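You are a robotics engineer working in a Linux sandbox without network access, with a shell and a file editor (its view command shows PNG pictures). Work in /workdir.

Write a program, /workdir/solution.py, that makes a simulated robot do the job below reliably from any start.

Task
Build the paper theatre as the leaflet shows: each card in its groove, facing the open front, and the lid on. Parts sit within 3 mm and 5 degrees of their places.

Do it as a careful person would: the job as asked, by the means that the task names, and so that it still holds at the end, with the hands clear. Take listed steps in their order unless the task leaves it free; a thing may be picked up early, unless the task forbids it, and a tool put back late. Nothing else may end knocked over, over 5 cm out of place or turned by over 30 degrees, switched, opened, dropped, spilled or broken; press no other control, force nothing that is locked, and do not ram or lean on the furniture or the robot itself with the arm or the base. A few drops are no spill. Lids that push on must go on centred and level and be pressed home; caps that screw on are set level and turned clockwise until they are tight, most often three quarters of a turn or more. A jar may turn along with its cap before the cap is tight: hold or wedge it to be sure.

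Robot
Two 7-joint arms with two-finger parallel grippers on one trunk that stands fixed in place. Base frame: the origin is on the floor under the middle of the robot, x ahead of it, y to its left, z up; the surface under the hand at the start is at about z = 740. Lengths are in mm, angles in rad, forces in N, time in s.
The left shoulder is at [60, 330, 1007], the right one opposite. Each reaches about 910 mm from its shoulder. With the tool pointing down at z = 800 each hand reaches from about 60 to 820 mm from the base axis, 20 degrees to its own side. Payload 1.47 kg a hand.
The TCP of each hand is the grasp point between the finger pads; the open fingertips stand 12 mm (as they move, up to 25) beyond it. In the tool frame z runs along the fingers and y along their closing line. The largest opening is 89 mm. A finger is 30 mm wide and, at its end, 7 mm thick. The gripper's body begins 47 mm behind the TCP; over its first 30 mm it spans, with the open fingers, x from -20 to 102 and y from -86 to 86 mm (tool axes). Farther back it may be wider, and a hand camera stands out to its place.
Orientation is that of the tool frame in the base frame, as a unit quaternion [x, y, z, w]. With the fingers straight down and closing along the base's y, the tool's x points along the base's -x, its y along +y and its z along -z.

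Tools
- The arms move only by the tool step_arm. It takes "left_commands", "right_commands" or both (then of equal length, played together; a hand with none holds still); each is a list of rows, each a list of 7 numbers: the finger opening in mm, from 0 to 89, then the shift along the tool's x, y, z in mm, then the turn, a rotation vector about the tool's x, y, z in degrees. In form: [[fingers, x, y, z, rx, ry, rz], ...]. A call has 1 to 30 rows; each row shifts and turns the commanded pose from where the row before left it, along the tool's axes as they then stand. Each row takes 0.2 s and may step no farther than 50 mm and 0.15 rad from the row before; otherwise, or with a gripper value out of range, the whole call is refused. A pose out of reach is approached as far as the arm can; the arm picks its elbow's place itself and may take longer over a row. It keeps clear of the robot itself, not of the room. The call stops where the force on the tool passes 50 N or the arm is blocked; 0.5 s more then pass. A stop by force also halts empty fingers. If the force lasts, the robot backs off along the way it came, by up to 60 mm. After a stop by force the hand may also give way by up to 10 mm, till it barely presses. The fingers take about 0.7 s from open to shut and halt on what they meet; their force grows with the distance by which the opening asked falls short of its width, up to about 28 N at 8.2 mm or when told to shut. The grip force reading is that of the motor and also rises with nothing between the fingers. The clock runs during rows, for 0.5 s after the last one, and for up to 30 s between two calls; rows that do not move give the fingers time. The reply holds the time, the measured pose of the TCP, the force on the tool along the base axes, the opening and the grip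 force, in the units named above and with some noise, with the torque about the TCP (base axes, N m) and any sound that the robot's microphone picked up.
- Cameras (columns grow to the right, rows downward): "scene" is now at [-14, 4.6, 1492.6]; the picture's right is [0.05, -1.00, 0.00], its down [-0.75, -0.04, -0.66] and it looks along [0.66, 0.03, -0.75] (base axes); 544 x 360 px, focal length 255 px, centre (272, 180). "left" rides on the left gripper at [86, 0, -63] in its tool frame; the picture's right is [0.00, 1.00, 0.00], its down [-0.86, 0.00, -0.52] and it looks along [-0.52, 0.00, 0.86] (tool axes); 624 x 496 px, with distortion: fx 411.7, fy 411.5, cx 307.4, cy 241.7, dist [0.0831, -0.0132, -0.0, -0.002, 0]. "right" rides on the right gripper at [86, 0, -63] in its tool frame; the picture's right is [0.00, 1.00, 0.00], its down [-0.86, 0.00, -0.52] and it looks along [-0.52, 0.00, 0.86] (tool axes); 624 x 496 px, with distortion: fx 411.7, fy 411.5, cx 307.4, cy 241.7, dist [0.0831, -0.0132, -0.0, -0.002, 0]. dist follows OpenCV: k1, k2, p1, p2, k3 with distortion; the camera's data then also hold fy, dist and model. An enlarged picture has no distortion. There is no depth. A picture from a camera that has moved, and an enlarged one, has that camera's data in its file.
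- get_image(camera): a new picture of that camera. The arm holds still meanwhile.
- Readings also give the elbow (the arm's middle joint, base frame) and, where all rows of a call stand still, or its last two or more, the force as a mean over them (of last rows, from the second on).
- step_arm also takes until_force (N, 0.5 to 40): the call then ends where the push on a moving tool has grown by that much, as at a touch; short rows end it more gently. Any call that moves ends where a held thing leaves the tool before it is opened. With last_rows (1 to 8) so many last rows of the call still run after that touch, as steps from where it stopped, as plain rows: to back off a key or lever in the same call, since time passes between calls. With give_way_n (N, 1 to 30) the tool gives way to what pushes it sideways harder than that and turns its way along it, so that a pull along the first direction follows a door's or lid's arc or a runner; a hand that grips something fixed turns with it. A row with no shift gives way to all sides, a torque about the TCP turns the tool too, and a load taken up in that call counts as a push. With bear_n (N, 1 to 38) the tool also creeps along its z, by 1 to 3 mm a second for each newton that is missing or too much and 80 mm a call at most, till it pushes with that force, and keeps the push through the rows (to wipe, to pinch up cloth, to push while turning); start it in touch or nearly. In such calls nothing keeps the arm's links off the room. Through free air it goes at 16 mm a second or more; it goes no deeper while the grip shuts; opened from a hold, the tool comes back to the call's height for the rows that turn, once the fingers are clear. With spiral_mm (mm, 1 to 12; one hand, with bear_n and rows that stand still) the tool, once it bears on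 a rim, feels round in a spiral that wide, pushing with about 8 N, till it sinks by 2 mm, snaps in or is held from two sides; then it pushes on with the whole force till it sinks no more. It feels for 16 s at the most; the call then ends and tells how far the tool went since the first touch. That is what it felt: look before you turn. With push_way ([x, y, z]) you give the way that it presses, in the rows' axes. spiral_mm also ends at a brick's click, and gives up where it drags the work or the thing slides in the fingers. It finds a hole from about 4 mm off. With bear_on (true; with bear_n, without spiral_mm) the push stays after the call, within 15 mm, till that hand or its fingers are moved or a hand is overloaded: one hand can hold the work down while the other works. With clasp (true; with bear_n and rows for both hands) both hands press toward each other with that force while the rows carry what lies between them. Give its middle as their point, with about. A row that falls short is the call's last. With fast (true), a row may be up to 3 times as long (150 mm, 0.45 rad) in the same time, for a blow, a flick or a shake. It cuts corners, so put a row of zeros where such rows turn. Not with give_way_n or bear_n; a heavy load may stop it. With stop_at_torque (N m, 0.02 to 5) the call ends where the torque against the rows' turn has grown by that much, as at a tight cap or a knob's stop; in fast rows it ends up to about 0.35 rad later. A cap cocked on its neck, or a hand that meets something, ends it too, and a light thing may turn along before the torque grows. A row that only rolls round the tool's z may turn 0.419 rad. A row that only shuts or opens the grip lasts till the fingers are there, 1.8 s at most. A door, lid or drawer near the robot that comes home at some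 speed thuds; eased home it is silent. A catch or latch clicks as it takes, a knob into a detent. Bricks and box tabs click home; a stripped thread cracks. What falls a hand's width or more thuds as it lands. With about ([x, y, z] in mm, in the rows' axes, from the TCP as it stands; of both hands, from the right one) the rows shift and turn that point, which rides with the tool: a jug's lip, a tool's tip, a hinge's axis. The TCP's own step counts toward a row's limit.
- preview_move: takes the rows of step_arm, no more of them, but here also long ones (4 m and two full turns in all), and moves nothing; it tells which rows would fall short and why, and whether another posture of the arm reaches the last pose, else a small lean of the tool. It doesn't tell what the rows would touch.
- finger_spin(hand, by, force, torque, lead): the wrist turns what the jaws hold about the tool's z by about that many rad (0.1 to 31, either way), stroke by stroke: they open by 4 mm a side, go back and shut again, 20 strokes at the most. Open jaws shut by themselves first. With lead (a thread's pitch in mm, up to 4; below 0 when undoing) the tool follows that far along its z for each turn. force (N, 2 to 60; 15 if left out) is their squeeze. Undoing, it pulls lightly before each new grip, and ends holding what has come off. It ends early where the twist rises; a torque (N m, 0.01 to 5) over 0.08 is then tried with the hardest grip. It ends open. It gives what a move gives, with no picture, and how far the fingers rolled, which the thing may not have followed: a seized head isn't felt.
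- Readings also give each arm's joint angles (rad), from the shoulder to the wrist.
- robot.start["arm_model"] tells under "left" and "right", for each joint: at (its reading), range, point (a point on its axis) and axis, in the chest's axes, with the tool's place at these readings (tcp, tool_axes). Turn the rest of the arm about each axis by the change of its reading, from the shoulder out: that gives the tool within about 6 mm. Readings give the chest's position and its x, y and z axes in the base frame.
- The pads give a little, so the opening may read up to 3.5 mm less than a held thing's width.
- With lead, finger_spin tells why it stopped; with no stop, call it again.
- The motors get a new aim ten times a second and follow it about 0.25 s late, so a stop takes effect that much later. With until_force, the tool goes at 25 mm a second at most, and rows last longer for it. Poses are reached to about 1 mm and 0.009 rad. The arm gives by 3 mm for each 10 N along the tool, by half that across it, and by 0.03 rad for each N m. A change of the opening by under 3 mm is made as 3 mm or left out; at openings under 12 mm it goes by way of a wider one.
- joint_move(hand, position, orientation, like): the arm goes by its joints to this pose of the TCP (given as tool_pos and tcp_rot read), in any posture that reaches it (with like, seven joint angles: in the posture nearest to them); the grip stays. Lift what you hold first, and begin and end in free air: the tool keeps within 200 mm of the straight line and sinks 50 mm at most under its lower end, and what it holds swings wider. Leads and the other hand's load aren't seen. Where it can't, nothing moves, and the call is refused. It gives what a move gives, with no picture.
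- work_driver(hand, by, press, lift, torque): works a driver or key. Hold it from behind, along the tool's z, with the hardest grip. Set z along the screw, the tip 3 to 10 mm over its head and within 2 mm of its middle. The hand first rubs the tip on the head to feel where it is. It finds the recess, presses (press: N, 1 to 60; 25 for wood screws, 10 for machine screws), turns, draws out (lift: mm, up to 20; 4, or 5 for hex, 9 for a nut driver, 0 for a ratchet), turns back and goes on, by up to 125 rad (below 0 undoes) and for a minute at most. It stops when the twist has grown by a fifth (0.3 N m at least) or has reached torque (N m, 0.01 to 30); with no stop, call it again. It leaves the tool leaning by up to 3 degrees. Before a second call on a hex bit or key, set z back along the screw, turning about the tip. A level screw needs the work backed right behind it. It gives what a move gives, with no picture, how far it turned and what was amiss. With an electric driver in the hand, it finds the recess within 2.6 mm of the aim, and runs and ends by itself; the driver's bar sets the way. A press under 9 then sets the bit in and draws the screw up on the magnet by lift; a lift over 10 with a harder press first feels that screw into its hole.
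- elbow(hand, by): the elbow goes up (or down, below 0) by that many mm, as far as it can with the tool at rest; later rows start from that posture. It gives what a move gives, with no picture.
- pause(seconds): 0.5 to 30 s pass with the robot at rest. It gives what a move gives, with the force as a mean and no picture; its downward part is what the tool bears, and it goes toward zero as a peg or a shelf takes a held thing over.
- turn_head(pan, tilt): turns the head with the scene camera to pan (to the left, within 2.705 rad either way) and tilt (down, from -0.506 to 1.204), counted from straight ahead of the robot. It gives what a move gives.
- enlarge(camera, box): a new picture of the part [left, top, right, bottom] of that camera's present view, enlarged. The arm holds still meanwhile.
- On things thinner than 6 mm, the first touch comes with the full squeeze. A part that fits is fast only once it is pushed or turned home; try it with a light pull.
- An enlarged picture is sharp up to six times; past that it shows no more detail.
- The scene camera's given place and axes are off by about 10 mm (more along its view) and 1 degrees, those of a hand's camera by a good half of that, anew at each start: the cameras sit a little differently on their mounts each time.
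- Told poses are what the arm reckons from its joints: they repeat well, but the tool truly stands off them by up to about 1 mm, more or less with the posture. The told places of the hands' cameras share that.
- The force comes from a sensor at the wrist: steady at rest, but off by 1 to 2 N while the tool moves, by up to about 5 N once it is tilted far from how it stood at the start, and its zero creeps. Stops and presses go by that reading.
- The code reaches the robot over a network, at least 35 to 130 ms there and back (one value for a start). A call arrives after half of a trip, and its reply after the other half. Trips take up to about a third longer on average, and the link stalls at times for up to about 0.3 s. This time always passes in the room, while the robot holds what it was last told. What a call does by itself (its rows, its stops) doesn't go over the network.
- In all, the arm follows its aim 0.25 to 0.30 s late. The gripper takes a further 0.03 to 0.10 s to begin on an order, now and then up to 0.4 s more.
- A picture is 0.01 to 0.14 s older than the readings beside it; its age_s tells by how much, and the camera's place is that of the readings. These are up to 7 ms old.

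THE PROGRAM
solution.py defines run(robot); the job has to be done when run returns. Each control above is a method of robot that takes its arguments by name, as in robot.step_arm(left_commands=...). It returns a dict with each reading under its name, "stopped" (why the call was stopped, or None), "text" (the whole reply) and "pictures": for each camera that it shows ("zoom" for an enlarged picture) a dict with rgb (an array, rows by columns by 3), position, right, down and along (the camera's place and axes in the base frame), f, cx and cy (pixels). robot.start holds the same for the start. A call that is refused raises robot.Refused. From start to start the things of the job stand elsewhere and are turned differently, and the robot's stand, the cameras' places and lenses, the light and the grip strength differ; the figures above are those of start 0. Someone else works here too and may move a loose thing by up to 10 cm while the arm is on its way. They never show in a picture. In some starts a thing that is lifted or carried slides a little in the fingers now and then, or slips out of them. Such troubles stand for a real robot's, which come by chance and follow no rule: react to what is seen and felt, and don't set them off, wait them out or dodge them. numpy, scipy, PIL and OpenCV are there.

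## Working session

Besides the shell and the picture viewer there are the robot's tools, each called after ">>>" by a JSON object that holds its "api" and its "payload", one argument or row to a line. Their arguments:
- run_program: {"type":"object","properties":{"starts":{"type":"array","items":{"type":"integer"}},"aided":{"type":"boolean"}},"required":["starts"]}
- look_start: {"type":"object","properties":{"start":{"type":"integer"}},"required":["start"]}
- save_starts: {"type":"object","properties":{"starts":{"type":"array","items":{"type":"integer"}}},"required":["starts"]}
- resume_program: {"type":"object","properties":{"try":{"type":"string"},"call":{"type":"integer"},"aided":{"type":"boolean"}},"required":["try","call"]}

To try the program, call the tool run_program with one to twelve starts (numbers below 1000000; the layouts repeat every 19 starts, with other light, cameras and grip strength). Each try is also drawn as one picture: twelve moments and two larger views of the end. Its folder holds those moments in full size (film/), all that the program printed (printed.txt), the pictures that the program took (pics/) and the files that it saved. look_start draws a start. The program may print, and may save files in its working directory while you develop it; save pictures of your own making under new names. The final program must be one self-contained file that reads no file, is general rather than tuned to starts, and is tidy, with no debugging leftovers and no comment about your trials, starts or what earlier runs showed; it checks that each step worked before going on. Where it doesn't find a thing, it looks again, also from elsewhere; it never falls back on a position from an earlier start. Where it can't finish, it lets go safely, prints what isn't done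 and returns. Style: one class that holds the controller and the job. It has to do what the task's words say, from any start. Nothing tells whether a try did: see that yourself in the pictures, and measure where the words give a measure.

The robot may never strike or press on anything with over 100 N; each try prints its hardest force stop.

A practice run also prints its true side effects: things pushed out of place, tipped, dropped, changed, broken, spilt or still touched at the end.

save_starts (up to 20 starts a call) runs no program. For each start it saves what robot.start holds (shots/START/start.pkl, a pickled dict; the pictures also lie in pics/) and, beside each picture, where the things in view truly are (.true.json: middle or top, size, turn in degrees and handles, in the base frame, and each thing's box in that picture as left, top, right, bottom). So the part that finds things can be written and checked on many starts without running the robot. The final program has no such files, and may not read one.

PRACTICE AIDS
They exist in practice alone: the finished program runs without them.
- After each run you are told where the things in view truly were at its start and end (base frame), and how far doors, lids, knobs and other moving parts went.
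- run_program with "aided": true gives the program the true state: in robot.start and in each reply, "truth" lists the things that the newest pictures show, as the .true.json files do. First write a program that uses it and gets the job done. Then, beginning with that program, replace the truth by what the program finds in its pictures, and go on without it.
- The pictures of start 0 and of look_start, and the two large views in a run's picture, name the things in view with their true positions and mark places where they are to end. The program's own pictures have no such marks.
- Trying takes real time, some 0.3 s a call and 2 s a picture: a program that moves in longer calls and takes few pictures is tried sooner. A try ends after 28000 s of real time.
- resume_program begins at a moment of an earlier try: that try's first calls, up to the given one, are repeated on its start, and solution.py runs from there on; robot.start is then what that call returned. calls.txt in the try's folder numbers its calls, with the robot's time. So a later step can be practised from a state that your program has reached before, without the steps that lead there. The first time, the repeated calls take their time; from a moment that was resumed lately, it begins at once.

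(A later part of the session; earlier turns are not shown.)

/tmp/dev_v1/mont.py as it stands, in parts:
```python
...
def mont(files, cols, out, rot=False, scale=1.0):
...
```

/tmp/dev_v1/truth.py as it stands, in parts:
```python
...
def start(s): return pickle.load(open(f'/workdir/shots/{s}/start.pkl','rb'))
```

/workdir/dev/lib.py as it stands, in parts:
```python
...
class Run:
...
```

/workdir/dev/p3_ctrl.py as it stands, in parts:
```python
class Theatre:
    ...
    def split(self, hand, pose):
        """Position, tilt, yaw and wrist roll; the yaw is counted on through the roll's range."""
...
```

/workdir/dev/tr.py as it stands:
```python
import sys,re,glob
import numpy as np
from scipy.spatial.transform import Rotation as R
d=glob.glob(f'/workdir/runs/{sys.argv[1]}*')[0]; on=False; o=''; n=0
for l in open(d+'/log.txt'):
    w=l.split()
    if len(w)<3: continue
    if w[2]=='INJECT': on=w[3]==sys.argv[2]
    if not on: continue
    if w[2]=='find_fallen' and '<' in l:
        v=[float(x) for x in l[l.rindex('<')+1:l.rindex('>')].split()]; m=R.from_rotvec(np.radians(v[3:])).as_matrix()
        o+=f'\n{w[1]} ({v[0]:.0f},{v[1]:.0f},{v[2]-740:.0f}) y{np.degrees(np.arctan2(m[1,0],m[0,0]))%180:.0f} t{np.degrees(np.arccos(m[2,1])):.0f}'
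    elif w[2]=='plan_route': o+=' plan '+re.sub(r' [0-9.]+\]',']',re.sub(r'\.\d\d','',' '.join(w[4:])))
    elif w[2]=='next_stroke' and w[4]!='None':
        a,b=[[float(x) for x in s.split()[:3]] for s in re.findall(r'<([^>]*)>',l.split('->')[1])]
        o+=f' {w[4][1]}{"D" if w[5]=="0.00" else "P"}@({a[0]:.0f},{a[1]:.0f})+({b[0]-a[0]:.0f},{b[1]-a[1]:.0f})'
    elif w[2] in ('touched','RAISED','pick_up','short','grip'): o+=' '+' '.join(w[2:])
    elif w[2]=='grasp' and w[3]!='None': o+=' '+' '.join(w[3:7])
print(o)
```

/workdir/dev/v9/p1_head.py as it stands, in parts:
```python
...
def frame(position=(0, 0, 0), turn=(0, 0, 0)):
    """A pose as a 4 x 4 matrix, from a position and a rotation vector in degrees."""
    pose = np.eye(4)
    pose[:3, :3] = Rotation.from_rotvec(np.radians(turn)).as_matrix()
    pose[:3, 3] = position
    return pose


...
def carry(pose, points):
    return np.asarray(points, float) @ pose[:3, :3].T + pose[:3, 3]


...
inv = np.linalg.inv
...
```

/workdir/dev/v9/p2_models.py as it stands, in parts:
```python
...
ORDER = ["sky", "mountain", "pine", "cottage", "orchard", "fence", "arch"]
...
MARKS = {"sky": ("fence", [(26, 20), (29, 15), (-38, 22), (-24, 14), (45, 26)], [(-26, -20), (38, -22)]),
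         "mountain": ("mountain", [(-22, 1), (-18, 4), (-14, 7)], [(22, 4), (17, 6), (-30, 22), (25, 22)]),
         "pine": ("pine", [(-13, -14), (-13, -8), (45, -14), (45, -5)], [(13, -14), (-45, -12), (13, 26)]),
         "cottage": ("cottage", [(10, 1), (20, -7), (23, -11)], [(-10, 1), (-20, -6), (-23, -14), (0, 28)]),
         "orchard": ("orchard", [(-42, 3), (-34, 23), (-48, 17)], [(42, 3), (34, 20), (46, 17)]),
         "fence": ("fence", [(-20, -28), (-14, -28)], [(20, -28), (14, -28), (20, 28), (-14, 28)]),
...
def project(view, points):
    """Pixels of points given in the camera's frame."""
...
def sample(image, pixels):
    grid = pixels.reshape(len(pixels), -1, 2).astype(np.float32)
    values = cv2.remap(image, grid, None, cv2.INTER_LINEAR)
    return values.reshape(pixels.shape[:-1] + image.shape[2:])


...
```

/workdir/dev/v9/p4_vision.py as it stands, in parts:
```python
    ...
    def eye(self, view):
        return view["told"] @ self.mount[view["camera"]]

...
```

>>> {"api": "run_program", "payload": {
  "starts": [361,362,353,366,364,368,356,343,369,370,371,372],
  "aided": true
}}

```text
start 361: the program ran to its end; ended at 832 s after 395 calls; force stops 0; side effects: none; picture: runs/086_start361/film.png
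truly, at the start (base frame, mm): theatre case middle [691.0, 50.0, 791.0], turned -29.0 degrees; sky card middle [714.0, -336.0, 791.0], turned -97.0 degrees; mountain card middle [607.0, 251.0, 791.0], turned -97.0 degrees; pine card middle [704.0, 380.0, 791.0], turned -97.0 degrees; cottage card middle [619.0, -330.0, 791.0], turned -97.0 degrees; orchard card middle [550.0, 399.0, 791.0], turned -97.0 degrees; fence card middle [680.0, -196.0, 791.0], turned -97.0 degrees; arch card middle [764.0, 231.0, 791.0], turned -97.0 degrees; theatre lid middle [536.0, -189.0, 763.0], turned -97.0 degrees; paper theatre parts board middle [609.0, -253.0, 749.0], turned -97.0 degrees; paper theatre parts board middle [657.0, 315.0, 749.0], turned -97.0 degrees
truly, at the end (base frame, mm): theatre case middle [450.0, 30.0, 791.0], turned -90.0 degrees; sky card middle [493.0, 30.0, 797.0], turned -90.0 degrees; mountain card middle [477.0, 29.0, 797.0], turned -90.0 degrees; pine card middle [463.0, 29.0, 797.0], turned -90.0 degrees; cottage card middle [448.0, 30.0, 797.0], turned -90.0 degrees; orchard card middle [433.0, 30.0, 797.0], turned -90.0 degrees; fence card middle [417.0, 30.0, 797.0], turned -90.0 degrees; arch card middle [402.0, 30.0, 797.0], turned -90.0 degrees; theatre lid middle [451.0, 30.0, 852.0], turned -90.0 degrees; paper theatre parts board middle [659.0, 320.0, 749.0], turned -98.0 degrees; paper theatre parts board middle [609.0, -253.0, 749.0], turned -97.0 degrees
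Trying again, as the sky slipped out of the fingers.
Trying again, as the pine slipped out of the fingers.
Trying again, as the arch slipped out of the fingers.
The theatre is built.

start 362: the program ran to its end; ended at 332 s after 149 calls; force stops 0; side effects: none; picture: runs/086_start362/film.png
truly, at the start (base frame, mm): theatre case middle [598.0, 101.0, 791.0], turned -139.0 degrees; sky card middle [670.0, -292.0, 791.0], turned -90.0 degrees; mountain card middle [576.0, 284.0, 791.0], turned -84.0 degrees; pine card middle [642.0, 431.0, 791.0], turned -84.0 degrees; cottage card middle [575.0, -296.0, 791.0], turned -90.0 degrees; orchard card middle [488.0, 416.0, 791.0], turned -84.0 degrees; fence card middle [621.0, -157.0, 791.0], turned -90.0 degrees; arch card middle [734.0, 300.0, 791.0], turned -84.0 degrees; theatre lid middle [478.0, -165.0, 763.0], turned -90.0 degrees; paper theatre parts board middle [611.0, 358.0, 749.0], turned -84.0 degrees
truly, at the end (base frame, mm): theatre case middle [341.0, -200.0, 791.0], turned -90.0 degrees; sky card middle [398.0, -205.0, 785.0], turned -90.0 degrees; mountain card middle [576.0, 284.0, 791.0], turned -84.0 degrees; pine card middle [642.0, 431.0, 791.0], turned -84.0 degrees; cottage card middle [575.0, -296.0, 791.0], turned -90.0 degrees; orchard card middle [488.0, 416.0, 791.0], turned -84.0 degrees; fence card middle [621.0, -157.0, 791.0], turned -90.0 degrees; arch card middle [734.0, 300.0, 791.0], turned -84.0 degrees; theatre lid middle [478.0, -165.0, 763.0], turned -90.0 degrees; paper theatre parts board middle [611.0, 358.0, 749.0], turned -84.0 degrees; paper theatre parts board middle [557.0, -221.0, 749.0], turned -90.0 degrees
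Trying again, as the sky slipped out of the fingers.
Given up, as the sky card could not be taken up. Not in place: sky, mountain, pine, cottage, orchard, fence, arch, lid.

start 353: the program ran to its end; ended at 1333 s after 594 calls; force stops 0; side effects: none; picture: runs/086_start353/film.png
truly, at the start (base frame, mm): theatre case middle [579.0, 79.0, 791.0], turned -93.0 degrees; sky card middle [722.0, -256.0, 791.0], turned -90.0 degrees; mountain card middle [561.0, 280.0, 791.0], turned -85.0 degrees; pine card middle [628.0, 426.0, 791.0], turned -85.0 degrees; cottage card middle [627.0, -260.0, 791.0], turned -90.0 degrees; orchard card middle [474.0, 413.0, 791.0], turned -85.0 degrees; fence card middle [672.0, -121.0, 791.0], turned -90.0 degrees; arch card middle [718.0, 294.0, 791.0], turned -85.0 degrees; theatre lid middle [529.0, -130.0, 763.0], turned -90.0 degrees; paper theatre parts board middle [608.0, -185.0, 749.0], turned -90.0 degrees
truly, at the end (base frame, mm): theatre case middle [447.0, 59.0, 791.0], turned -89.0 degrees; sky card middle [489.0, 60.0, 797.0], turned -89.0 degrees; mountain card middle [474.0, 60.0, 797.0], turned -90.0 degrees; pine card middle [459.0, 59.0, 797.0], turned -89.0 degrees; cottage card middle [444.0, 59.0, 797.0], turned -89.0 degrees; orchard card middle [429.0, 58.0, 797.0], turned -90.0 degrees; fence card middle [414.0, 59.0, 797.0], turned -90.0 degrees; arch card middle [399.0, 58.0, 797.0], turned -89.0 degrees; theatre lid middle [448.0, 59.0, 852.0], turned -89.0 degrees; paper theatre parts board middle [595.0, 353.0, 749.0], turned -85.0 degrees; paper theatre parts board middle [607.0, -185.0, 749.0], turned -90.0 degrees
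truly, parts that move: carton front wall turns from 90 (shut) to 0 (open) degrees: 0 at the start, 0 to 0 on the way, 0 at the end; carton left front ear turns from 90 (shut) to 0 (open) degrees: -0 at the start, -0 to -0 on the way, -0 at the end; carton left outer wall turns from 90 (shut) to 0 (open) degrees: -0 at the start, -0 to -0 on the way, -0 at the end; carton left wall top turns from 90 (shut) to 0 (open) degrees: -0 at the start, -0 to -0 on the way, -0 at the end
Trying again, as the sky slipped out of the fingers.
Trying again, as the mountain slipped out of the fingers.
Trying again, as the pine slipped out of the fingers.
The theatre is built.

start 366: the program ran to its end; ended at 644 s after 322 calls; force stops 0; side effects: none; picture: runs/086_start366/film.png
truly, at the start (base frame, mm): theatre case middle [712.0, 101.0, 791.0], turned 119.0 degrees; sky card middle [825.0, -277.0, 791.0], turned -83.0 degrees; mountain card middle [660.0, 319.0, 791.0], turned -93.0 degrees; pine card middle [747.0, 455.0, 791.0], turned -93.0 degrees; cottage card middle [732.0, -294.0, 791.0], turned -83.0 degrees; orchard card middle [592.0, 463.0, 791.0], turned -93.0 degrees; fence card middle [758.0, -150.0, 791.0], turned -83.0 degrees; arch card middle [818.0, 311.0, 791.0], turned -93.0 degrees; theatre lid middle [617.0, -178.0, 763.0], turned -83.0 degrees
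truly, at the end (base frame, mm): theatre case middle [449.0, 28.0, 791.0], turned -89.0 degrees; sky card middle [491.0, 29.0, 797.0], turned -89.0 degrees; mountain card middle [476.0, 29.0, 797.0], turned -89.0 degrees; pine card middle [461.0, 29.0, 797.0], turned -89.0 degrees; cottage card middle [446.0, 28.0, 797.0], turned -89.0 degrees; orchard card middle [431.0, 28.0, 797.0], turned -89.0 degrees; fence card middle [416.0, 28.0, 797.0], turned -90.0 degrees; arch card middle [401.0, 27.0, 797.0], turned -89.0 degrees; theatre lid middle [449.0, 28.0, 852.0], turned -89.0 degrees; paper theatre parts board middle [700.0, 386.0, 749.0], turned -93.0 degrees; paper theatre parts board middle [699.0, -223.0, 749.0], turned -82.0 degrees
Trying again, as the sky slipped out of the fingers.
Trying again, as the mountain slipped out of the fingers.
Trying again, as the fence slipped out of the fingers.
The theatre is built.

start 364: the program ran to its end; ended at 2415 s after 1019 calls; force stops 0; side effects: none; picture: runs/086_start364/film.png
truly, at the start (base frame, mm): theatre case middle [615.0, 78.0, 791.0], turned -67.0 degrees; sky card middle [676.0, -262.0, 791.0], turned -92.0 degrees; mountain card middle [579.0, 294.0, 791.0], turned -88.0 degrees; pine card middle [654.0, 437.0, 791.0], turned -88.0 degrees; cottage card middle [581.0, -263.0, 791.0], turned -92.0 degrees; orchard card middle [499.0, 431.0, 791.0], turned -88.0 degrees; fence card middle [631.0, -125.0, 791.0], turned -92.0 degrees; arch card middle [737.0, 300.0, 791.0], turned -88.0 degrees; theatre lid middle [487.0, -129.0, 763.0], turned -92.0 degrees; paper theatre parts board middle [565.0, -188.0, 749.0], turned -92.0 degrees; paper theatre parts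 board middle [618.0, 366.0, 749.0], turned -88.0 degrees
truly, at the end (base frame, mm): theatre case middle [450.0, 62.0, 791.0], turned -89.0 degrees; sky card middle [492.0, 63.0, 797.0], turned -89.0 degrees; mountain card middle [477.0, 63.0, 797.0], turned -89.0 degrees; pine card middle [462.0, 62.0, 797.0], turned -89.0 degrees; cottage card middle [447.0, 62.0, 797.0], turned -89.0 degrees; orchard card middle [432.0, 62.0, 797.0], turned -89.0 degrees; fence card middle [417.0, 61.0, 797.0], turned -89.0 degrees; arch card middle [725.0, 332.0, 747.0], turned -70.0 degrees; theatre lid middle [487.0, -129.0, 763.0], turned -92.0 degrees; paper theatre parts board middle [610.0, 378.0, 749.0], turned -85.0 degrees; paper theatre leaflet middle [896.0, 118.0, 873.0], turned -90.0 degrees; paper theatre parts board middle [565.0, -188.0, 749.0], turned -92.0 degrees
Trying again, as the sky slipped out of the fingers.
Trying again, as the orchard slipped out of the fingers.
Trying again, as the arch slipped out of the fingers.
Given up, as time cap. Not in place: arch, lid.
LookupError: time cap

start 368: the program ran to its end; ended at 498 s after 248 calls; force stops 0; side effects: none; picture: runs/086_start368/film.png
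truly, at the start (base frame, mm): theatre case middle [649.0, 111.0, 791.0], turned -41.0 degrees; sky card middle [712.0, -306.0, 791.0], turned -101.0 degrees; mountain card middle [615.0, 307.0, 791.0], turned -91.0 degrees; pine card middle [698.0, 445.0, 791.0], turned -91.0 degrees; cottage card middle [618.0, -292.0, 791.0], turned -101.0 degrees; orchard card middle [543.0, 448.0, 791.0], turned -91.0 degrees; fence card middle [690.0, -164.0, 791.0], turned -101.0 degrees; arch card middle [773.0, 304.0, 791.0], turned -91.0 degrees; theatre lid middle [547.0, -146.0, 763.0], turned -101.0 degrees; paper theatre parts board middle [614.0, -215.0, 749.0], turned -101.0 degrees; paper theatre parts board middle [658.0, 376.0, 749.0], turned -91.0 degrees
truly, at the end (base frame, mm): theatre case middle [451.0, 30.0, 791.0], turned -90.0 degrees; sky card middle [493.0, 30.0, 797.0], turned -91.0 degrees; mountain card middle [478.0, 30.0, 797.0], turned -90.0 degrees; pine card middle [396.0, 650.0, 741.0], turned -118.0 degrees; cottage card middle [618.0, -292.0, 791.0], turned -101.0 degrees; orchard card middle [541.0, 464.0, 791.0], turned -94.0 degrees; fence card middle [690.0, -164.0, 791.0], turned -101.0 degrees; arch card middle [762.0, 308.0, 791.0], turned -94.0 degrees; theatre lid middle [547.0, -146.0, 763.0], turned -101.0 degrees; paper theatre parts board middle [653.0, 386.0, 749.0], turned -94.0 degrees; paper theatre parts board middle [614.0, -215.0, 749.0], turned -101.0 degrees
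Trying again, as the pine slipped out of the fingers.
Given up, as the pine card could not be taken up. Not in place: pine, cottage, orchard, fence, arch, lid.

start 356: the program ran to its end; ended at 1294 s after 584 calls; force stops 0; side effects: none; picture: runs/086_start356/film.png
truly, at the start (base frame, mm): theatre case middle [706.0, 27.0, 791.0], turned -24.0 degrees; sky card middle [789.0, -358.0, 791.0], turned -84.0 degrees; mountain card middle [673.0, 213.0, 791.0], turned -91.0 degrees; pine card middle [755.0, 352.0, 791.0], turned -91.0 degrees; cottage card middle [695.0, -372.0, 791.0], turned -84.0 degrees; orchard card middle [600.0, 354.0, 791.0], turned -91.0 degrees; fence card middle [726.0, -228.0, 791.0], turned -84.0 degrees; arch card middle [831.0, 212.0, 791.0], turned -91.0 degrees; theatre lid middle [594.0, -263.0, 763.0], turned -176.0 degrees; paper theatre parts board middle [669.0, -300.0, 749.0], turned -84.0 degrees
truly, at the end (base frame, mm): theatre case middle [450.0, 29.0, 791.0], turned -90.0 degrees; sky card middle [491.0, 29.0, 797.0], turned -90.0 degrees; mountain card middle [476.0, 30.0, 797.0], turned -90.0 degrees; pine card middle [461.0, 29.0, 797.0], turned -90.0 degrees; cottage card middle [447.0, 30.0, 797.0], turned -90.0 degrees; orchard card middle [431.0, 29.0, 797.0], turned -90.0 degrees; fence card middle [417.0, 29.0, 797.0], turned -90.0 degrees; arch card middle [401.0, 29.0, 797.0], turned -90.0 degrees; theatre lid middle [449.0, 30.0, 852.0], turned -90.0 degrees; paper theatre parts board middle [665.0, -300.0, 749.0], turned -84.0 degrees; paper theatre parts board middle [709.0, 284.0, 749.0], turned -91.0 degrees
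Trying again, as the mountain slipped out of the fingers.
Trying again, as the orchard slipped out of the fingers.
Trying again, as the fence slipped out of the fingers.
Trying again, as the lid slipped out of the fingers.
The theatre is built.

start 343: the program ran to its end; ended at 1077 s after 517 calls; force stops 0; side effects: none; picture: runs/086_start343/film.png
truly, at the start (base frame, mm): theatre case middle [598.0, 101.0, 791.0], turned -139.0 degrees; sky card middle [670.0, -292.0, 791.0], turned -90.0 degrees; mountain card middle [576.0, 284.0, 791.0], turned -84.0 degrees; pine card middle [642.0, 431.0, 791.0], turned -84.0 degrees; cottage card middle [575.0, -296.0, 791.0], turned -90.0 degrees; orchard card middle [488.0, 416.0, 791.0], turned -84.0 degrees; fence card middle [621.0, -157.0, 791.0], turned -90.0 degrees; arch card middle [734.0, 300.0, 791.0], turned -84.0 degrees; theatre lid middle [478.0, -165.0, 763.0], turned -90.0 degrees; paper theatre parts board middle [557.0, -221.0, 749.0], turned -90.0 degrees; paper theatre parts board middle [611.0, 358.0, 749.0], turned -84.0 degrees
truly, at the end (base frame, mm): theatre case middle [449.0, 32.0, 791.0], turned -90.0 degrees; cottage card middle [446.0, 32.0, 797.0], turned -90.0 degrees; orchard card middle [430.0, 32.0, 797.0], turned -90.0 degrees; fence card middle [415.0, 33.0, 797.0], turned -90.0 degrees; arch card middle [401.0, 32.0, 797.0], turned -90.0 degrees; theatre lid middle [449.0, 32.0, 852.0], turned -90.0 degrees; paper theatre parts board middle [611.0, 358.0, 749.0], turned -84.0 degrees; paper theatre parts board middle [557.0, -221.0, 749.0], turned -90.0 degrees
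truly, parts that move: carton front wall turns from 90 (shut) to 0 (open) degrees: 0 at the start, 0 to 0 on the way, 0 at the end; carton left front ear turns from 90 (shut) to 0 (open) degrees: -0 at the start, -0 to -0 on the way, -0 at the end; carton left outer wall turns from 90 (shut) to 0 (open) degrees: -0 at the start, -0 to -0 on the way, -0 at the end
Trying again, as the sky slipped out of the fingers.
Trying again, as the fence slipped out of the fingers.
Trying again, as the arch slipped out of the fingers.
The theatre is built.

start 369: the program ran to its end; ended at 1201 s after 580 calls; force stops 0; side effects: none; picture: runs/086_start369/film.png
truly, at the start (base frame, mm): theatre case middle [589.0, 114.0, 791.0], turned -29.0 degrees; sky card middle [700.0, -297.0, 791.0], turned -97.0 degrees; mountain card middle [560.0, 286.0, 791.0], turned -88.0 degrees; pine card middle [634.0, 429.0, 791.0], turned -88.0 degrees; cottage card middle [605.0, -289.0, 791.0], turned -97.0 degrees; orchard card middle [480.0, 423.0, 791.0], turned -88.0 degrees; fence card middle [668.0, -156.0, 791.0], turned -97.0 degrees; arch card middle [718.0, 292.0, 791.0], turned -88.0 degrees; theatre lid middle [524.0, -148.0, 763.0], turned -97.0 degrees; paper theatre parts board middle [599.0, 358.0, 749.0], turned -88.0 degrees; paper theatre parts board middle [596.0, -213.0, 749.0], turned -97.0 degrees
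truly, at the end (base frame, mm): theatre case middle [449.0, 40.0, 791.0], turned -90.0 degrees; sky card middle [491.0, 40.0, 797.0], turned -90.0 degrees; mountain card middle [476.0, 41.0, 797.0], turned -90.0 degrees; pine card middle [461.0, 40.0, 797.0], turned -90.0 degrees; cottage card middle [447.0, 40.0, 797.0], turned -90.0 degrees; orchard card middle [432.0, 40.0, 797.0], turned 90.0 degrees; fence card middle [417.0, 41.0, 797.0], turned -90.0 degrees; arch card middle [401.0, 40.0, 797.0], turned -90.0 degrees; theatre lid middle [450.0, 41.0, 852.0], turned -90.0 degrees; paper theatre parts board middle [575.0, 390.0, 749.0], turned -97.0 degrees; paper theatre parts board middle [596.0, -213.0, 749.0], turned -97.0 degrees
Trying again, as the sky slipped out of the fingers.
Trying again, as the pine slipped out of the fingers.
Trying again, as the orchard slipped out of the fingers.
Trying again, as the arch slipped out of the fingers.
The theatre is built.

start 370: the program ran to its end; ended at 925 s after 415 calls; force stops 0; side effects: none; picture: runs/086_start370/film.png
truly, at the start (base frame, mm): theatre case middle [650.0, 60.0, 791.0], turned 3.0 degrees; sky card middle [702.0, -240.0, 791.0], turned -68.0 degrees; mountain card middle [561.0, 268.0, 791.0], turned -80.0 degrees; pine card middle [615.0, 419.0, 791.0], turned -80.0 degrees; cottage card middle [616.0, -280.0, 791.0], turned -68.0 degrees; orchard card middle [463.0, 392.0, 791.0], turned -80.0 degrees; fence card middle [606.0, -133.0, 791.0], turned -68.0 degrees; arch card middle [717.0, 295.0, 791.0], turned -80.0 degrees; theatre lid middle [468.0, -212.0, 763.0], turned -64.0 degrees; paper theatre parts board middle [571.0, -217.0, 749.0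], turned -68.0 degrees; paper theatre parts board middle [589.0, 344.0, 749.0], turned -80.0 degrees
truly, at the end (base frame, mm): theatre case middle [450.0, 30.0, 791.0], turned -90.0 degrees; sky card middle [492.0, 30.0, 797.0], turned -90.0 degrees; mountain card middle [477.0, 29.0, 797.0], turned -90.0 degrees; pine card middle [462.0, 30.0, 797.0], turned -90.0 degrees; cottage card middle [447.0, 30.0, 797.0], turned -90.0 degrees; orchard card middle [432.0, 30.0, 797.0], turned -90.0 degrees; fence card middle [487.0, 42.0, 844.0], turned 83.0 degrees; arch card middle [717.0, 295.0, 791.0], turned -80.0 degrees; theatre lid middle [490.0, -214.0, 763.0], turned -63.0 degrees; paper theatre parts board middle [589.0, 344.0, 749.0], turned -80.0 degrees; paper theatre parts board middle [593.0, -216.0, 749.0], turned -67.0 degrees
Trying again, as the sky slipped out of the fingers.
Trying again, as the mountain slipped out of the fingers.
Trying again, as the fence slipped out of the fingers.
Trying again, as the right arm fell short of its aim.
Given up, as the right arm fell short of its aim. Not in place: fence, arch, lid.

start 371: the program ran to its end; ended at 1069 s after 509 calls; force stops 0; side effects: none; picture: runs/086_start371/film.png
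truly, at the start (base frame, mm): theatre case middle [688.0, 86.0, 791.0], turned 98.0 degrees; sky card middle [729.0, -320.0, 791.0], turned -93.0 degrees; mountain card middle [607.0, 260.0, 791.0], turned -88.0 degrees; pine card middle [682.0, 402.0, 791.0], turned -88.0 degrees; cottage card middle [634.0, -321.0, 791.0], turned -93.0 degrees; orchard card middle [527.0, 397.0, 791.0], turned -88.0 degrees; fence card middle [686.0, -183.0, 791.0], turned -93.0 degrees; arch card middle [765.0, 265.0, 791.0], turned -88.0 degrees; theatre lid middle [522.0, -187.0, 763.0], turned -66.0 degrees; paper theatre parts board middle [619.0, -245.0, 749.0], turned -93.0 degrees; paper theatre parts board middle [646.0, 331.0, 749.0], turned -88.0 degrees
truly, at the end (base frame, mm): theatre case middle [451.0, 30.0, 791.0], turned -91.0 degrees; cottage card middle [448.0, 30.0, 797.0], turned -91.0 degrees; orchard card middle [434.0, 30.0, 797.0], turned -91.0 degrees; fence card middle [418.0, 31.0, 797.0], turned -91.0 degrees; arch card middle [404.0, 30.0, 797.0], turned -91.0 degrees; theatre lid middle [452.0, 30.0, 852.0], turned -91.0 degrees; paper theatre parts board middle [645.0, 331.0, 749.0], turned -88.0 degrees; paper theatre parts board middle [617.0, -245.0, 749.0], turned -93.0 degrees
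truly, parts that move: carton left front ear turns from 90 (shut) to 0 (open) degrees: -0 at the start, -0 to -0 on the way, -0 at the end; carton front wall turns from 90 (shut) to 0 (open) degrees: 0 at the start, 0 to 0 on the way, 0 at the end
Trying again, as the sky slipped out of the fingers.
Trying again, as the mountain slipped out of the fingers.
Trying again, as the arch slipped out of the fingers.
The theatre is built.

start 372: the program ran to its end; ended at 675 s after 345 calls; force stops 0; side effects: none; picture: runs/086_start372/film.png
truly, at the start (base frame, mm): theatre case middle [579.0, 79.0, 791.0], turned -93.0 degrees; sky card middle [722.0, -256.0, 791.0], turned -90.0 degrees; mountain card middle [561.0, 280.0, 791.0], turned -85.0 degrees; pine card middle [628.0, 426.0, 791.0], turned -85.0 degrees; cottage card middle [627.0, -260.0, 791.0], turned -90.0 degrees; orchard card middle [474.0, 413.0, 791.0], turned -85.0 degrees; fence card middle [672.0, -121.0, 791.0], turned -90.0 degrees; arch card middle [718.0, 294.0, 791.0], turned -85.0 degrees; theatre lid middle [529.0, -130.0, 763.0], turned -90.0 degrees; paper theatre parts board middle [608.0, -185.0, 749.0], turned -90.0 degrees; paper theatre parts board middle [596.0, 353.0, 749.0], turned -85.0 degrees
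truly, at the end (base frame, mm): theatre case middle [439.0, 49.0, 791.0], turned -89.0 degrees; sky card middle [481.0, 49.0, 797.0], turned -89.0 degrees; mountain card middle [467.0, 49.0, 797.0], turned -89.0 degrees; pine card middle [452.0, 48.0, 797.0], turned -89.0 degrees; cottage card middle [436.0, 48.0, 797.0], turned -89.0 degrees; orchard card middle [422.0, 48.0, 797.0], turned -89.0 degrees; fence card middle [406.0, 48.0, 797.0], turned -89.0 degrees; arch card middle [392.0, 47.0, 797.0], turned -89.0 degrees; theatre lid middle [440.0, 48.0, 852.0], turned -89.0 degrees; paper theatre parts board middle [595.0, 353.0, 749.0], turned -85.0 degrees; paper theatre parts board middle [607.0, -185.0, 749.0], turned -90.0 degrees
Trying again, as the mountain slipped out of the fingers.
Trying again, as the orchard slipped out of the fingers.
Trying again, as the arch slipped out of the fingers.
The theatre is built.
```

```bash
cd /workdir/dev; ./sm.sh 086; python3 tr.py 086_start368 pine | cut -c1-250; grep -h 'faces orchard\|read_faces' ../runs/086_start369/log.txt | cut -c1-200; tail -32 ../runs/086_start370/log.txt | grep -v 'locate view' | cut -c1-250
```

```text
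086_start343:
  #60 sky 8/13: (538,-121,19) ld14s+ H seated.
  #197 fence 4/10: (548,-126,15) plan5 MOVE rd14s+ H MOVE seated.
  #320 arch 14/14: (282,30,1) plan5 plan5 planinf D D D D D D ld14s+ H seated. on:1.00
086_start353:
  #83 sky 12/13: (583,52,0) planinf plan6 MOVE plan6 D D D D D D D plan2 D D ld14s+ H H MOVE seated.
  #380 mountain 7/10: (525,113,43) ld20.0p+ H H seated.
  #457 pine 14/14: (454,58,121) ld20.0p+ seated. on:1.00
086_start356:
  #76 mountain 8/10: (515,76,43) ld20.0p+ H H seated.
  #189 orchard 6/13: (499,249,-0) plan4 D D D D D D ld14s+ seated.
  #367 fence 5/13: (596,-146,11) plan1 D plan3 D D D D rd14s+ H H seated. lid?1.00,0.99 on:1.00
086_start361:
  #58 sky 10/14: (553,-54,32) ld20.0p+ H H seated.
  #152 pine 2/14: (655,386,13) plan1 D ld10s+ H seated.
  #300 arch 12/14: (456,35,116) ld20.0p+ seated. on:1.00
086_start362:
  #60 sky 12/13: (507,25,45) planinf MOVE planinf planinf
086_start364:
  #58 sky 4/13: (634,-198,50) rd20.0p+ seated.
  #177 orchard 5/13: (431,330,4) plan4 D D D D D D D ld14s+ seated.
  #389 arch 3/14: (708,293,6) plan1 D plan1 D plan1 D plan1 D plan2 D plan1 D plan1 D D D plan2 D plan2 D plan2 D plan1 D plan1 D plan2 D plan1 D plan1 D plan1 D plan1 D plan1 D plan1 D plan1 LookupError: time cap
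086_start366:
  #61 sky 7/14: (659,-156,23) rd14s+ seated.
  #115 mountain 9/12: (517,113,44) ld20.0p+ seated.
  #224 fence 7/13: (563,-50,10) rd14s+ H seated. on:1.00
086_start368:
  #97 pine 3/16: (638,433,6) plan5 plan5 plan5 D D D D D D planinf planinf planinf planinf planinf planinf planinf planinf planinf planinf planinf planinf
086_start369:
  #58 sky 11/13: (517,-2,47) rd20.0p+ H H seated. (584,427,13) ld10s+ H seated.
  #233 orchard 12/13: (435,51,120) ld20.0p+ H seated.
  #313 arch 11/14: (469,287,7) plan4 D d? plan4 D D D D D ld10s+ H H seated. on:1.00
086_start370:
  #59 sky 2/12: (656,-258,19) plan4 D plan6 plan6 D plan6 plan6 plan6 D plan6 plan6 plan6 D D plan1 D rd14s+ H seated.
  #241 mountain 2/10: stand?0.39 ld14s+ H H seated.
  #374 fence 4/10: (545,-120,14) rd14s+ [#405 the right arm fell short of its aim]
086_start371:
  #61 sky 4/14: (685,-266,50) rd20.0p+ seated.
  #115 mountain 4/10: (531,208,7) plan4 D D D D D D plan5 plan5 D D ld14s+ H seated.
  #434 arch 5/14: (646,210,14) ld10s+ H seated. on:1.00
086_start372:
  #78 mountain 10/10: (460,49,118) ld20.0p+ seated.
  #169 orchard 2/13: (422,408,10) ld10s+ H H seated.
  #263 arch 12/14: (450,60,117) ld20.0p+ H seated. on:1.00

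#115 (638,433,6) y89 t0 plan [5 [[[602 521]] [[603 563]] [[499 609]] [[379 611]] [[271 613]]]] plan [5 [[[602 521]] [[603 563]] [[499 609]] [[379 611]] [[271 613]]]] plan [5 [[[602 521]] [[603 563]] [[499 609]] [[379 611]] [[271 613]]]] lP@(666,353)+
#144 (618,522,6) y79 t5 lP@(632,440)+(-8,46) touched True 0.06 40.00
#162 (625,562,5) y66 t3 lP@(688,548)+(-114,50) touched True -1.24 40.00
#180 (577,589,4) y61 t3 lP@(639,568)+(-73,40) touched True 0.26 40.00
#197 (505,627,0) y61 t0 lP@(543,696)+(-11,-20) touched True -0.14 40.00
#216 (496,609,1) y62 t0 lP@(567,606)+(-118,14) touched True 0.16 40.00
#234 (396,649,1) y62 t0 plan [inf []] plan [inf []] plan [inf []] plan [inf []] plan [inf []] plan [inf []]
#246 (396,649,1) y62 t0 plan [inf []] plan [inf []] plan [inf []] plan [inf []] plan [inf []] plan [inf []]
186.7 #94 read_faces -> <47.94 0.06 49.39 0.21 179.38 -0.04>
364.7 #185 read_faces -> <-49.00 0.18 73.77 -0.58 -93.00 0.26>
517.0 #266 faces orchard [[-0.33 [180 0 0]] [-0.33 [0 0 180]] [0.65 [0 0 0]] [0.67 [0 180 0]]]
517.0 #266 read_faces -> <-1.44 0.00 64.69 0.02 89.47 -0.39>
1076.8 #526 read_faces -> <-34.90 -0.00 78.48 -175.90 0.77 38.06>
844.3 #370 grip right 0.00 -> 1.20
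851.8 #374 INJECT fence 4/10 [506.60 -42.20 971.20]
856.3 #377 seated fence [0.95 0.05] <-0.01 -33.05 51.73 -0.01 0.09 0.02>
856.3 #377 card_is_seated fence -> False
856.3 #382 in stand 0.02 [15.02 0.42]
873.3 #392 search_views -> [0.97 <544.55 -120.19 754.41 62.98 91.41 77.45>]
873.3 #392 refined [0.97 1.00 0.96 0.78] [<-0.07 -1.38 0.07 -0.03 -0.02 -0.33> <0.69 -1.99 0.15 -0.03 0.06 0.10> <-5.83 -1.13 0.00 -0.01 -0.00 -0.03> <-2.02 -1.88 -0.05 -0.06 0.06 0.17>]
873.3 #392 find_fallen fence -> <544.55 -120.19 754.41 62.98 91.41 77.45>
873.3 #392   true [546.00 -121.00 754.00] -70.00 82 found [544.55 -120.19 754.41] 109.94 8.76
873.3 #393 grasp right o18 d14 b90.0 <36.00 13.04 -49.82 0.00 49.61 -173.03>
889.2 #398 short -0.90
890.6 #400 raised [[fence card [547.00 -120.00 754.00] 81] [arch card [717.00 295.00 791.00] 4]]
892.3 #401 grip right 0.00 -> 6.00
899.7 #403 lifted 1.60
903.1 #404 pick_up -> True
909.1 #405 RAISED read_faces the right arm fell short of its aim
916.5 #410 grip right 19.60 -> 20.00
real 889
```

```bash
cd /workdir/dev; python3 tr.py 086_start364 arch | cut -c1-200 | head -30; python3 - <<'E'
from lib import *
r=Run('086_start370')
for i,l in enumerate(r.log[-4:]):
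    st=l['st']; print(l['hand'],st['t'],st['right_tool_pos'],st['right_joint angles'])
print(start(0)['arm_model']['right']['range'])
r=Run('086_start369')
ids=[i for i,l in enumerate(r.log) if 500<=l['st']['t']<=560 and l['hand']=='scene']; print([(i,r.log[i]['st']['t']) for i in ids])
mont([cv2.imdecode(r.log[i]['pic']['rgb'],1)[:,:,::-1].copy() for i in ids[:4]],2,'m.png',scale=0.8)
E
grep -B3 -A8 'RAISED' ../runs/086_start370/log.txt | cut -c1-250; sed -n 404,416p ../runs/086_start370/calls.txt
```

```text
#421 (708,293,6) y92 t0 plan [1 [[[708 281]]]] lP@(717,372)+(1,-17) touched True -1.44 40.00
#439 (708,281,6) y93 t1 plan [1 [[[719 277]]]] lP@(643,309)+(16,-4) touched True -1.04 40.00
#463 (719,282,6) y93 t1 plan [1 [[[730 277]]]] lP@(655,285)+(16,-4) touched True -0.94 40.00
#509 (730,282,5) y93 t1 plan [1 [[[741 278]]]] lP@(666,285)+(16,-4) touched True -1.54 40.00
#535 (743,284,6) y94 t1 plan [2 [[[733 292]]]] lD@(747,229)+(-9,8) touched True -0.74 0.00
#560 (736,291,6) y94 t1 plan [1 [[[736 279]]]] lP@(719,369)+(1,-17) touched True -1.04 40.00
#585 (736,278,6) y94 t1 plan [1 [[[747 273]]]] lP@(670,304)+(16,-3) touched True -0.54 40.00
#609 (748,285,6) y95 t1 lD@(703,326)+(1,-12) touched True -2.16 0.00
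#627 (747,285,6) y96 t1 lD@(709,258)+(-3,-12) touched True -1.61 0.00
#652 (745,281,6) y98 t2 plan [2 [[[737 271]]]] lD@(701,297)+(-7,-10) touched True -2.29 0.00
#676 (742,279,6) y101 t1 plan [2 [[[732 272]]]] lD@(702,272)+(-10,-7) touched True -1.88 0.00
#700 (735,278,6) y103 t2 plan [2 [[[732 289]]]] lD@(706,225)+(-3,12) touched True -1.01 0.00
#718 (734,288,6) y103 t1 plan [1 [[[735 299]]]] lP@(723,205)+(1,17) touched True -0.74 40.00
#743 (732,301,6) y104 t1 plan [1 [[[730 289]]]] lP@(730,382)+(-1,-17) touched True -1.44 40.00
#768 (734,289,6) y104 t1 plan [2 [[[721 290]]]] lD@(736,347)+(-12,2) touched True -1.34 0.00
#807 (725,290,6) y106 t1 plan [1 [[[721 301]]]] lP@(733,219)+(-5,16) touched True -1.29 40.00
#853 (720,304,5) y106 t1 plan [1 [[[718 291]]]] lP@(726,387)+(-0,-17) touched True -2.04 40.00
#874 (723,292,7) y106 t0 plan [1 [[[734 295]]]] lP@(662,274)+(16,5) touched True -0.24 40.00
#899 (735,295,6) y106 t1 plan [1 [[[736 307]]]] lP@(730,212)+(-0,17) touched True -0.54 40.00
#946 (730,308,6) y108 t1 plan [1 [[[730 319]]]] lP@(736,235)+(-1,17) touched True -0.29 40.00
#978 (728,319,7) y108 t0 plan [1 [[[728 330]]]] lP@(725,235)+(-1,17) touched True -0.34 40.00
#1017 (725,331,7) y110 t0 plan [1 [[[729 319]]]] lP@(710,409)+(6,-16)
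right 869.2 [556.7, -9.4, 998.1] [0.215, 0.443, 0.476, 1.414, -0.209, 1.333, 0.124]
right 873.3 [452.5, -14.5, 999.5] [-0.113, 0.134, 0.84, 1.836, -0.113, 1.215, -1.906]
right 884.3 [467.1, -110.4, 793.5] [0.429, 0.494, 0.241, 2.733, 0.38, -0.974, 1.435]
right 890.6 [490.7, -101.3, 772.6] [0.452, 0.595, 0.19, 2.627, 0.346, -0.965, 1.438]
[[-3.05433, 3.05433], [-2.02458, 2.05949], [-3.05433, 3.05433], [-0.05236, 3.15905], [-3.05433, 3.05433], [-1.65806, 3.10669], [-3.05433, 3.05433]]
[(99, 511.2), (100, 517.0), (101, 522.9), (102, 550.7), (104, 552.7)]
892.3 #401 grip right 0.00 -> 6.00
899.7 #403 lifted 1.60
903.1 #404 pick_up -> True
909.1 #405 RAISED read_faces the right arm fell short of its aim
916.5 #410 grip right 19.60 -> 20.00
real 889
404 903.1 s step_arm
405 909.1 s step_arm
406 909.9 s step_arm
407 910.9 s step_arm
408 913.5 s step_arm
409 915.0 s step_arm
410 916.5 s step_arm
411 918.4 s step_arm
412 919.1 s step_arm
413 923.9 s joint_move
414 925.1 s step_arm
```

View /workdir/dev/m.png

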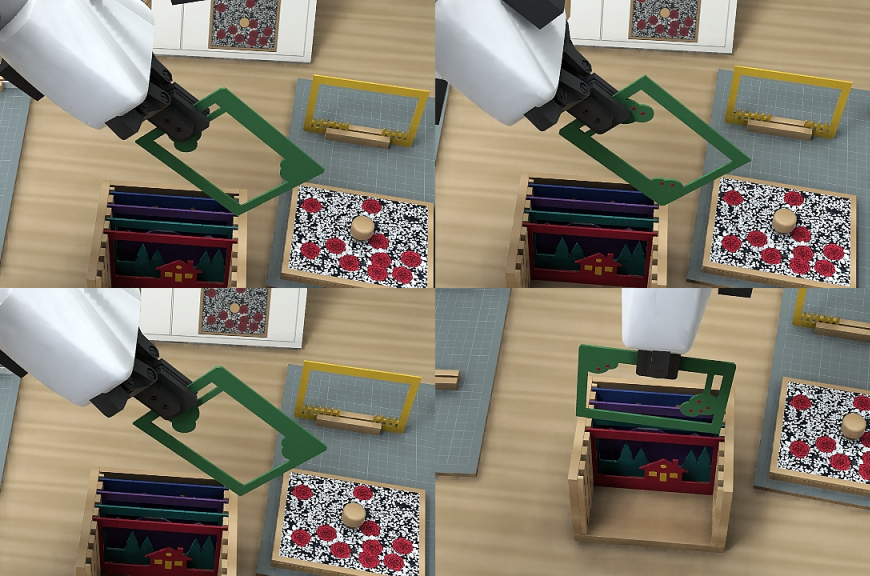

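```bash
cd /workdir/dev; python3 - <<'E'
import glob,re,collections
import numpy as np
M=collections.defaultdict(list)
for f in sorted(glob.glob('/workdir/runs/0[3-9]*/log.txt')):
    for l in open(f):
        w=l.split()
        if len(w)>4 and w[2]=='faces':
            v=sorted([float(x) for x in re.findall(r'\[(-?\d\.\d\d) \[',l)])
            if len(v)>=2: M[w[3]].append((round(v[-1]-v[-2],2),v[-1],f.split('/')[-2][:3]+f.split('/')[-2][-3:]+w[1]))
for n,v in M.items(): print(n,len(v),sorted(v)[:7])
E
cat > t50.py <<'E'
from lib import *
r=Run('086_start371'); t=r.t
lines=[l for l in open(r.dir+'/log.txt') if ' sight ' in l]
ims=[]
for name in ORDER:
    l=[l for l in lines if f'sight {name}' in l][-1]; T=float(l.split()[0])
    rel,held,case=[np.array([float(x) for x in s.split()]) for s in re.findall(r'<([^>]*)>',l)] if (re:=__import__('re')) else 0
    pose=frame(case[:3],case[3:])@frame(rel[:3],rel[3:])
    i=[i for i,v in enumerate(r.log) if v['hand']=='scene' and abs(v['st']['t']-T)<0.05][-1]; v=r(i)
    g=np.stack(np.meshgrid(np.arange(-62,62,.25),0,np.arange(47,-47,-.25),indexing='xy'),-1)[0].transpose(1,0,2)
    im=sample(v['image'],project(v,carry(inv(t.eye(v))@pose,g)))[:,:,::-1].clip(0,255).astype(np.uint8).copy()
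    for x in range(-60,61,20):
        for z in range(-40,41,20): cv2.drawMarker(im,((x+62)*4,(47-z)*4),(255,255,255),0,5)
    for k,c in ((1,(0,255,255)),(2,(255,0,255))):
        for x,z in MARKS[name][k]: cv2.circle(im,((x+62)*4,(47-z)*4),4,c,1)
    ims.append(im)
cv2.imwrite('m.png',np.vstack([np.hstack((ims+ims[:2])[i:i+3]) for i in (0,3,6)]))
E
python3 t50.py
```

```text
pine 22 [(0.62, 0.54, '070350#234'), (1.08, 1.0, '031120#20'), (1.08, 1.0, '049162#166'), (1.08, 1.0, '050170#194'), (1.08, 1.0, '050172#133'), (1.08, 1.0, '070352#154'), (1.08, 1.0, '074347#151')]
sky 49 [(0.18, 0.18, '080348#683'), (0.21, 0.21, '049167#133'), (0.21, 0.21, '086353#319'), (0.22, 0.22, '086370#209'), (0.23, 0.23, '045161#27'), (0.25, 0.25, '067339#115'), (0.25, 0.25, '080348#645')]
mountain 26 [(0.96, 0.98, '036143#107'), (0.99, 0.99, '080344#186'), (1.0, 1.0, '041144#30'), (1.0, 1.0, '047141#128'), (1.0, 1.0, '049162#107'), (1.0, 1.0, '049163#106'), (1.0, 1.0, '049165#105')]
arch 29 [(0.47, 0.47, '063444#208'), (0.49, 0.49, '070343#593'), (0.73, 0.73, '080354#374'), (0.74, 0.74, '074347#474'), (0.75, 0.75, '085365#604'), (0.77, 0.77, '086369#526'), (0.93, 0.93, '079346#1080')]
orchard 29 [(0.02, 0.67, '086369#266'), (0.34, 0.67, '080346#267'), (0.62, 0.94, '080347#341'), (0.65, 0.97, '049164#201'), (0.65, 0.98, '085357#320'), (0.65, 0.99, '086372#204'), (0.66, 0.99, '049163#192')]
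fence 39 [(1.0, 1.0, '085356#508'), (1.2, 1.0, '085368#251'), (1.22, 1.0, '074354#480'), (1.24, 1.0, '079351#235'), (1.24, 1.0, '079354#766'), (1.25, 1.0, '049163#260'), (1.25, 1.0, '049164#269')]
cottage 30 [(0.08, 0.49, '080355#207'), (0.16, 0.41, '049165#183'), (0.23, 0.48, '049164#141'), (0.38, 0.53, '079347#464'), (0.57, 0.82, '070347#237'), (0.58, 0.87, '070351#219'), (0.59, 0.92, '070351#236')]
```

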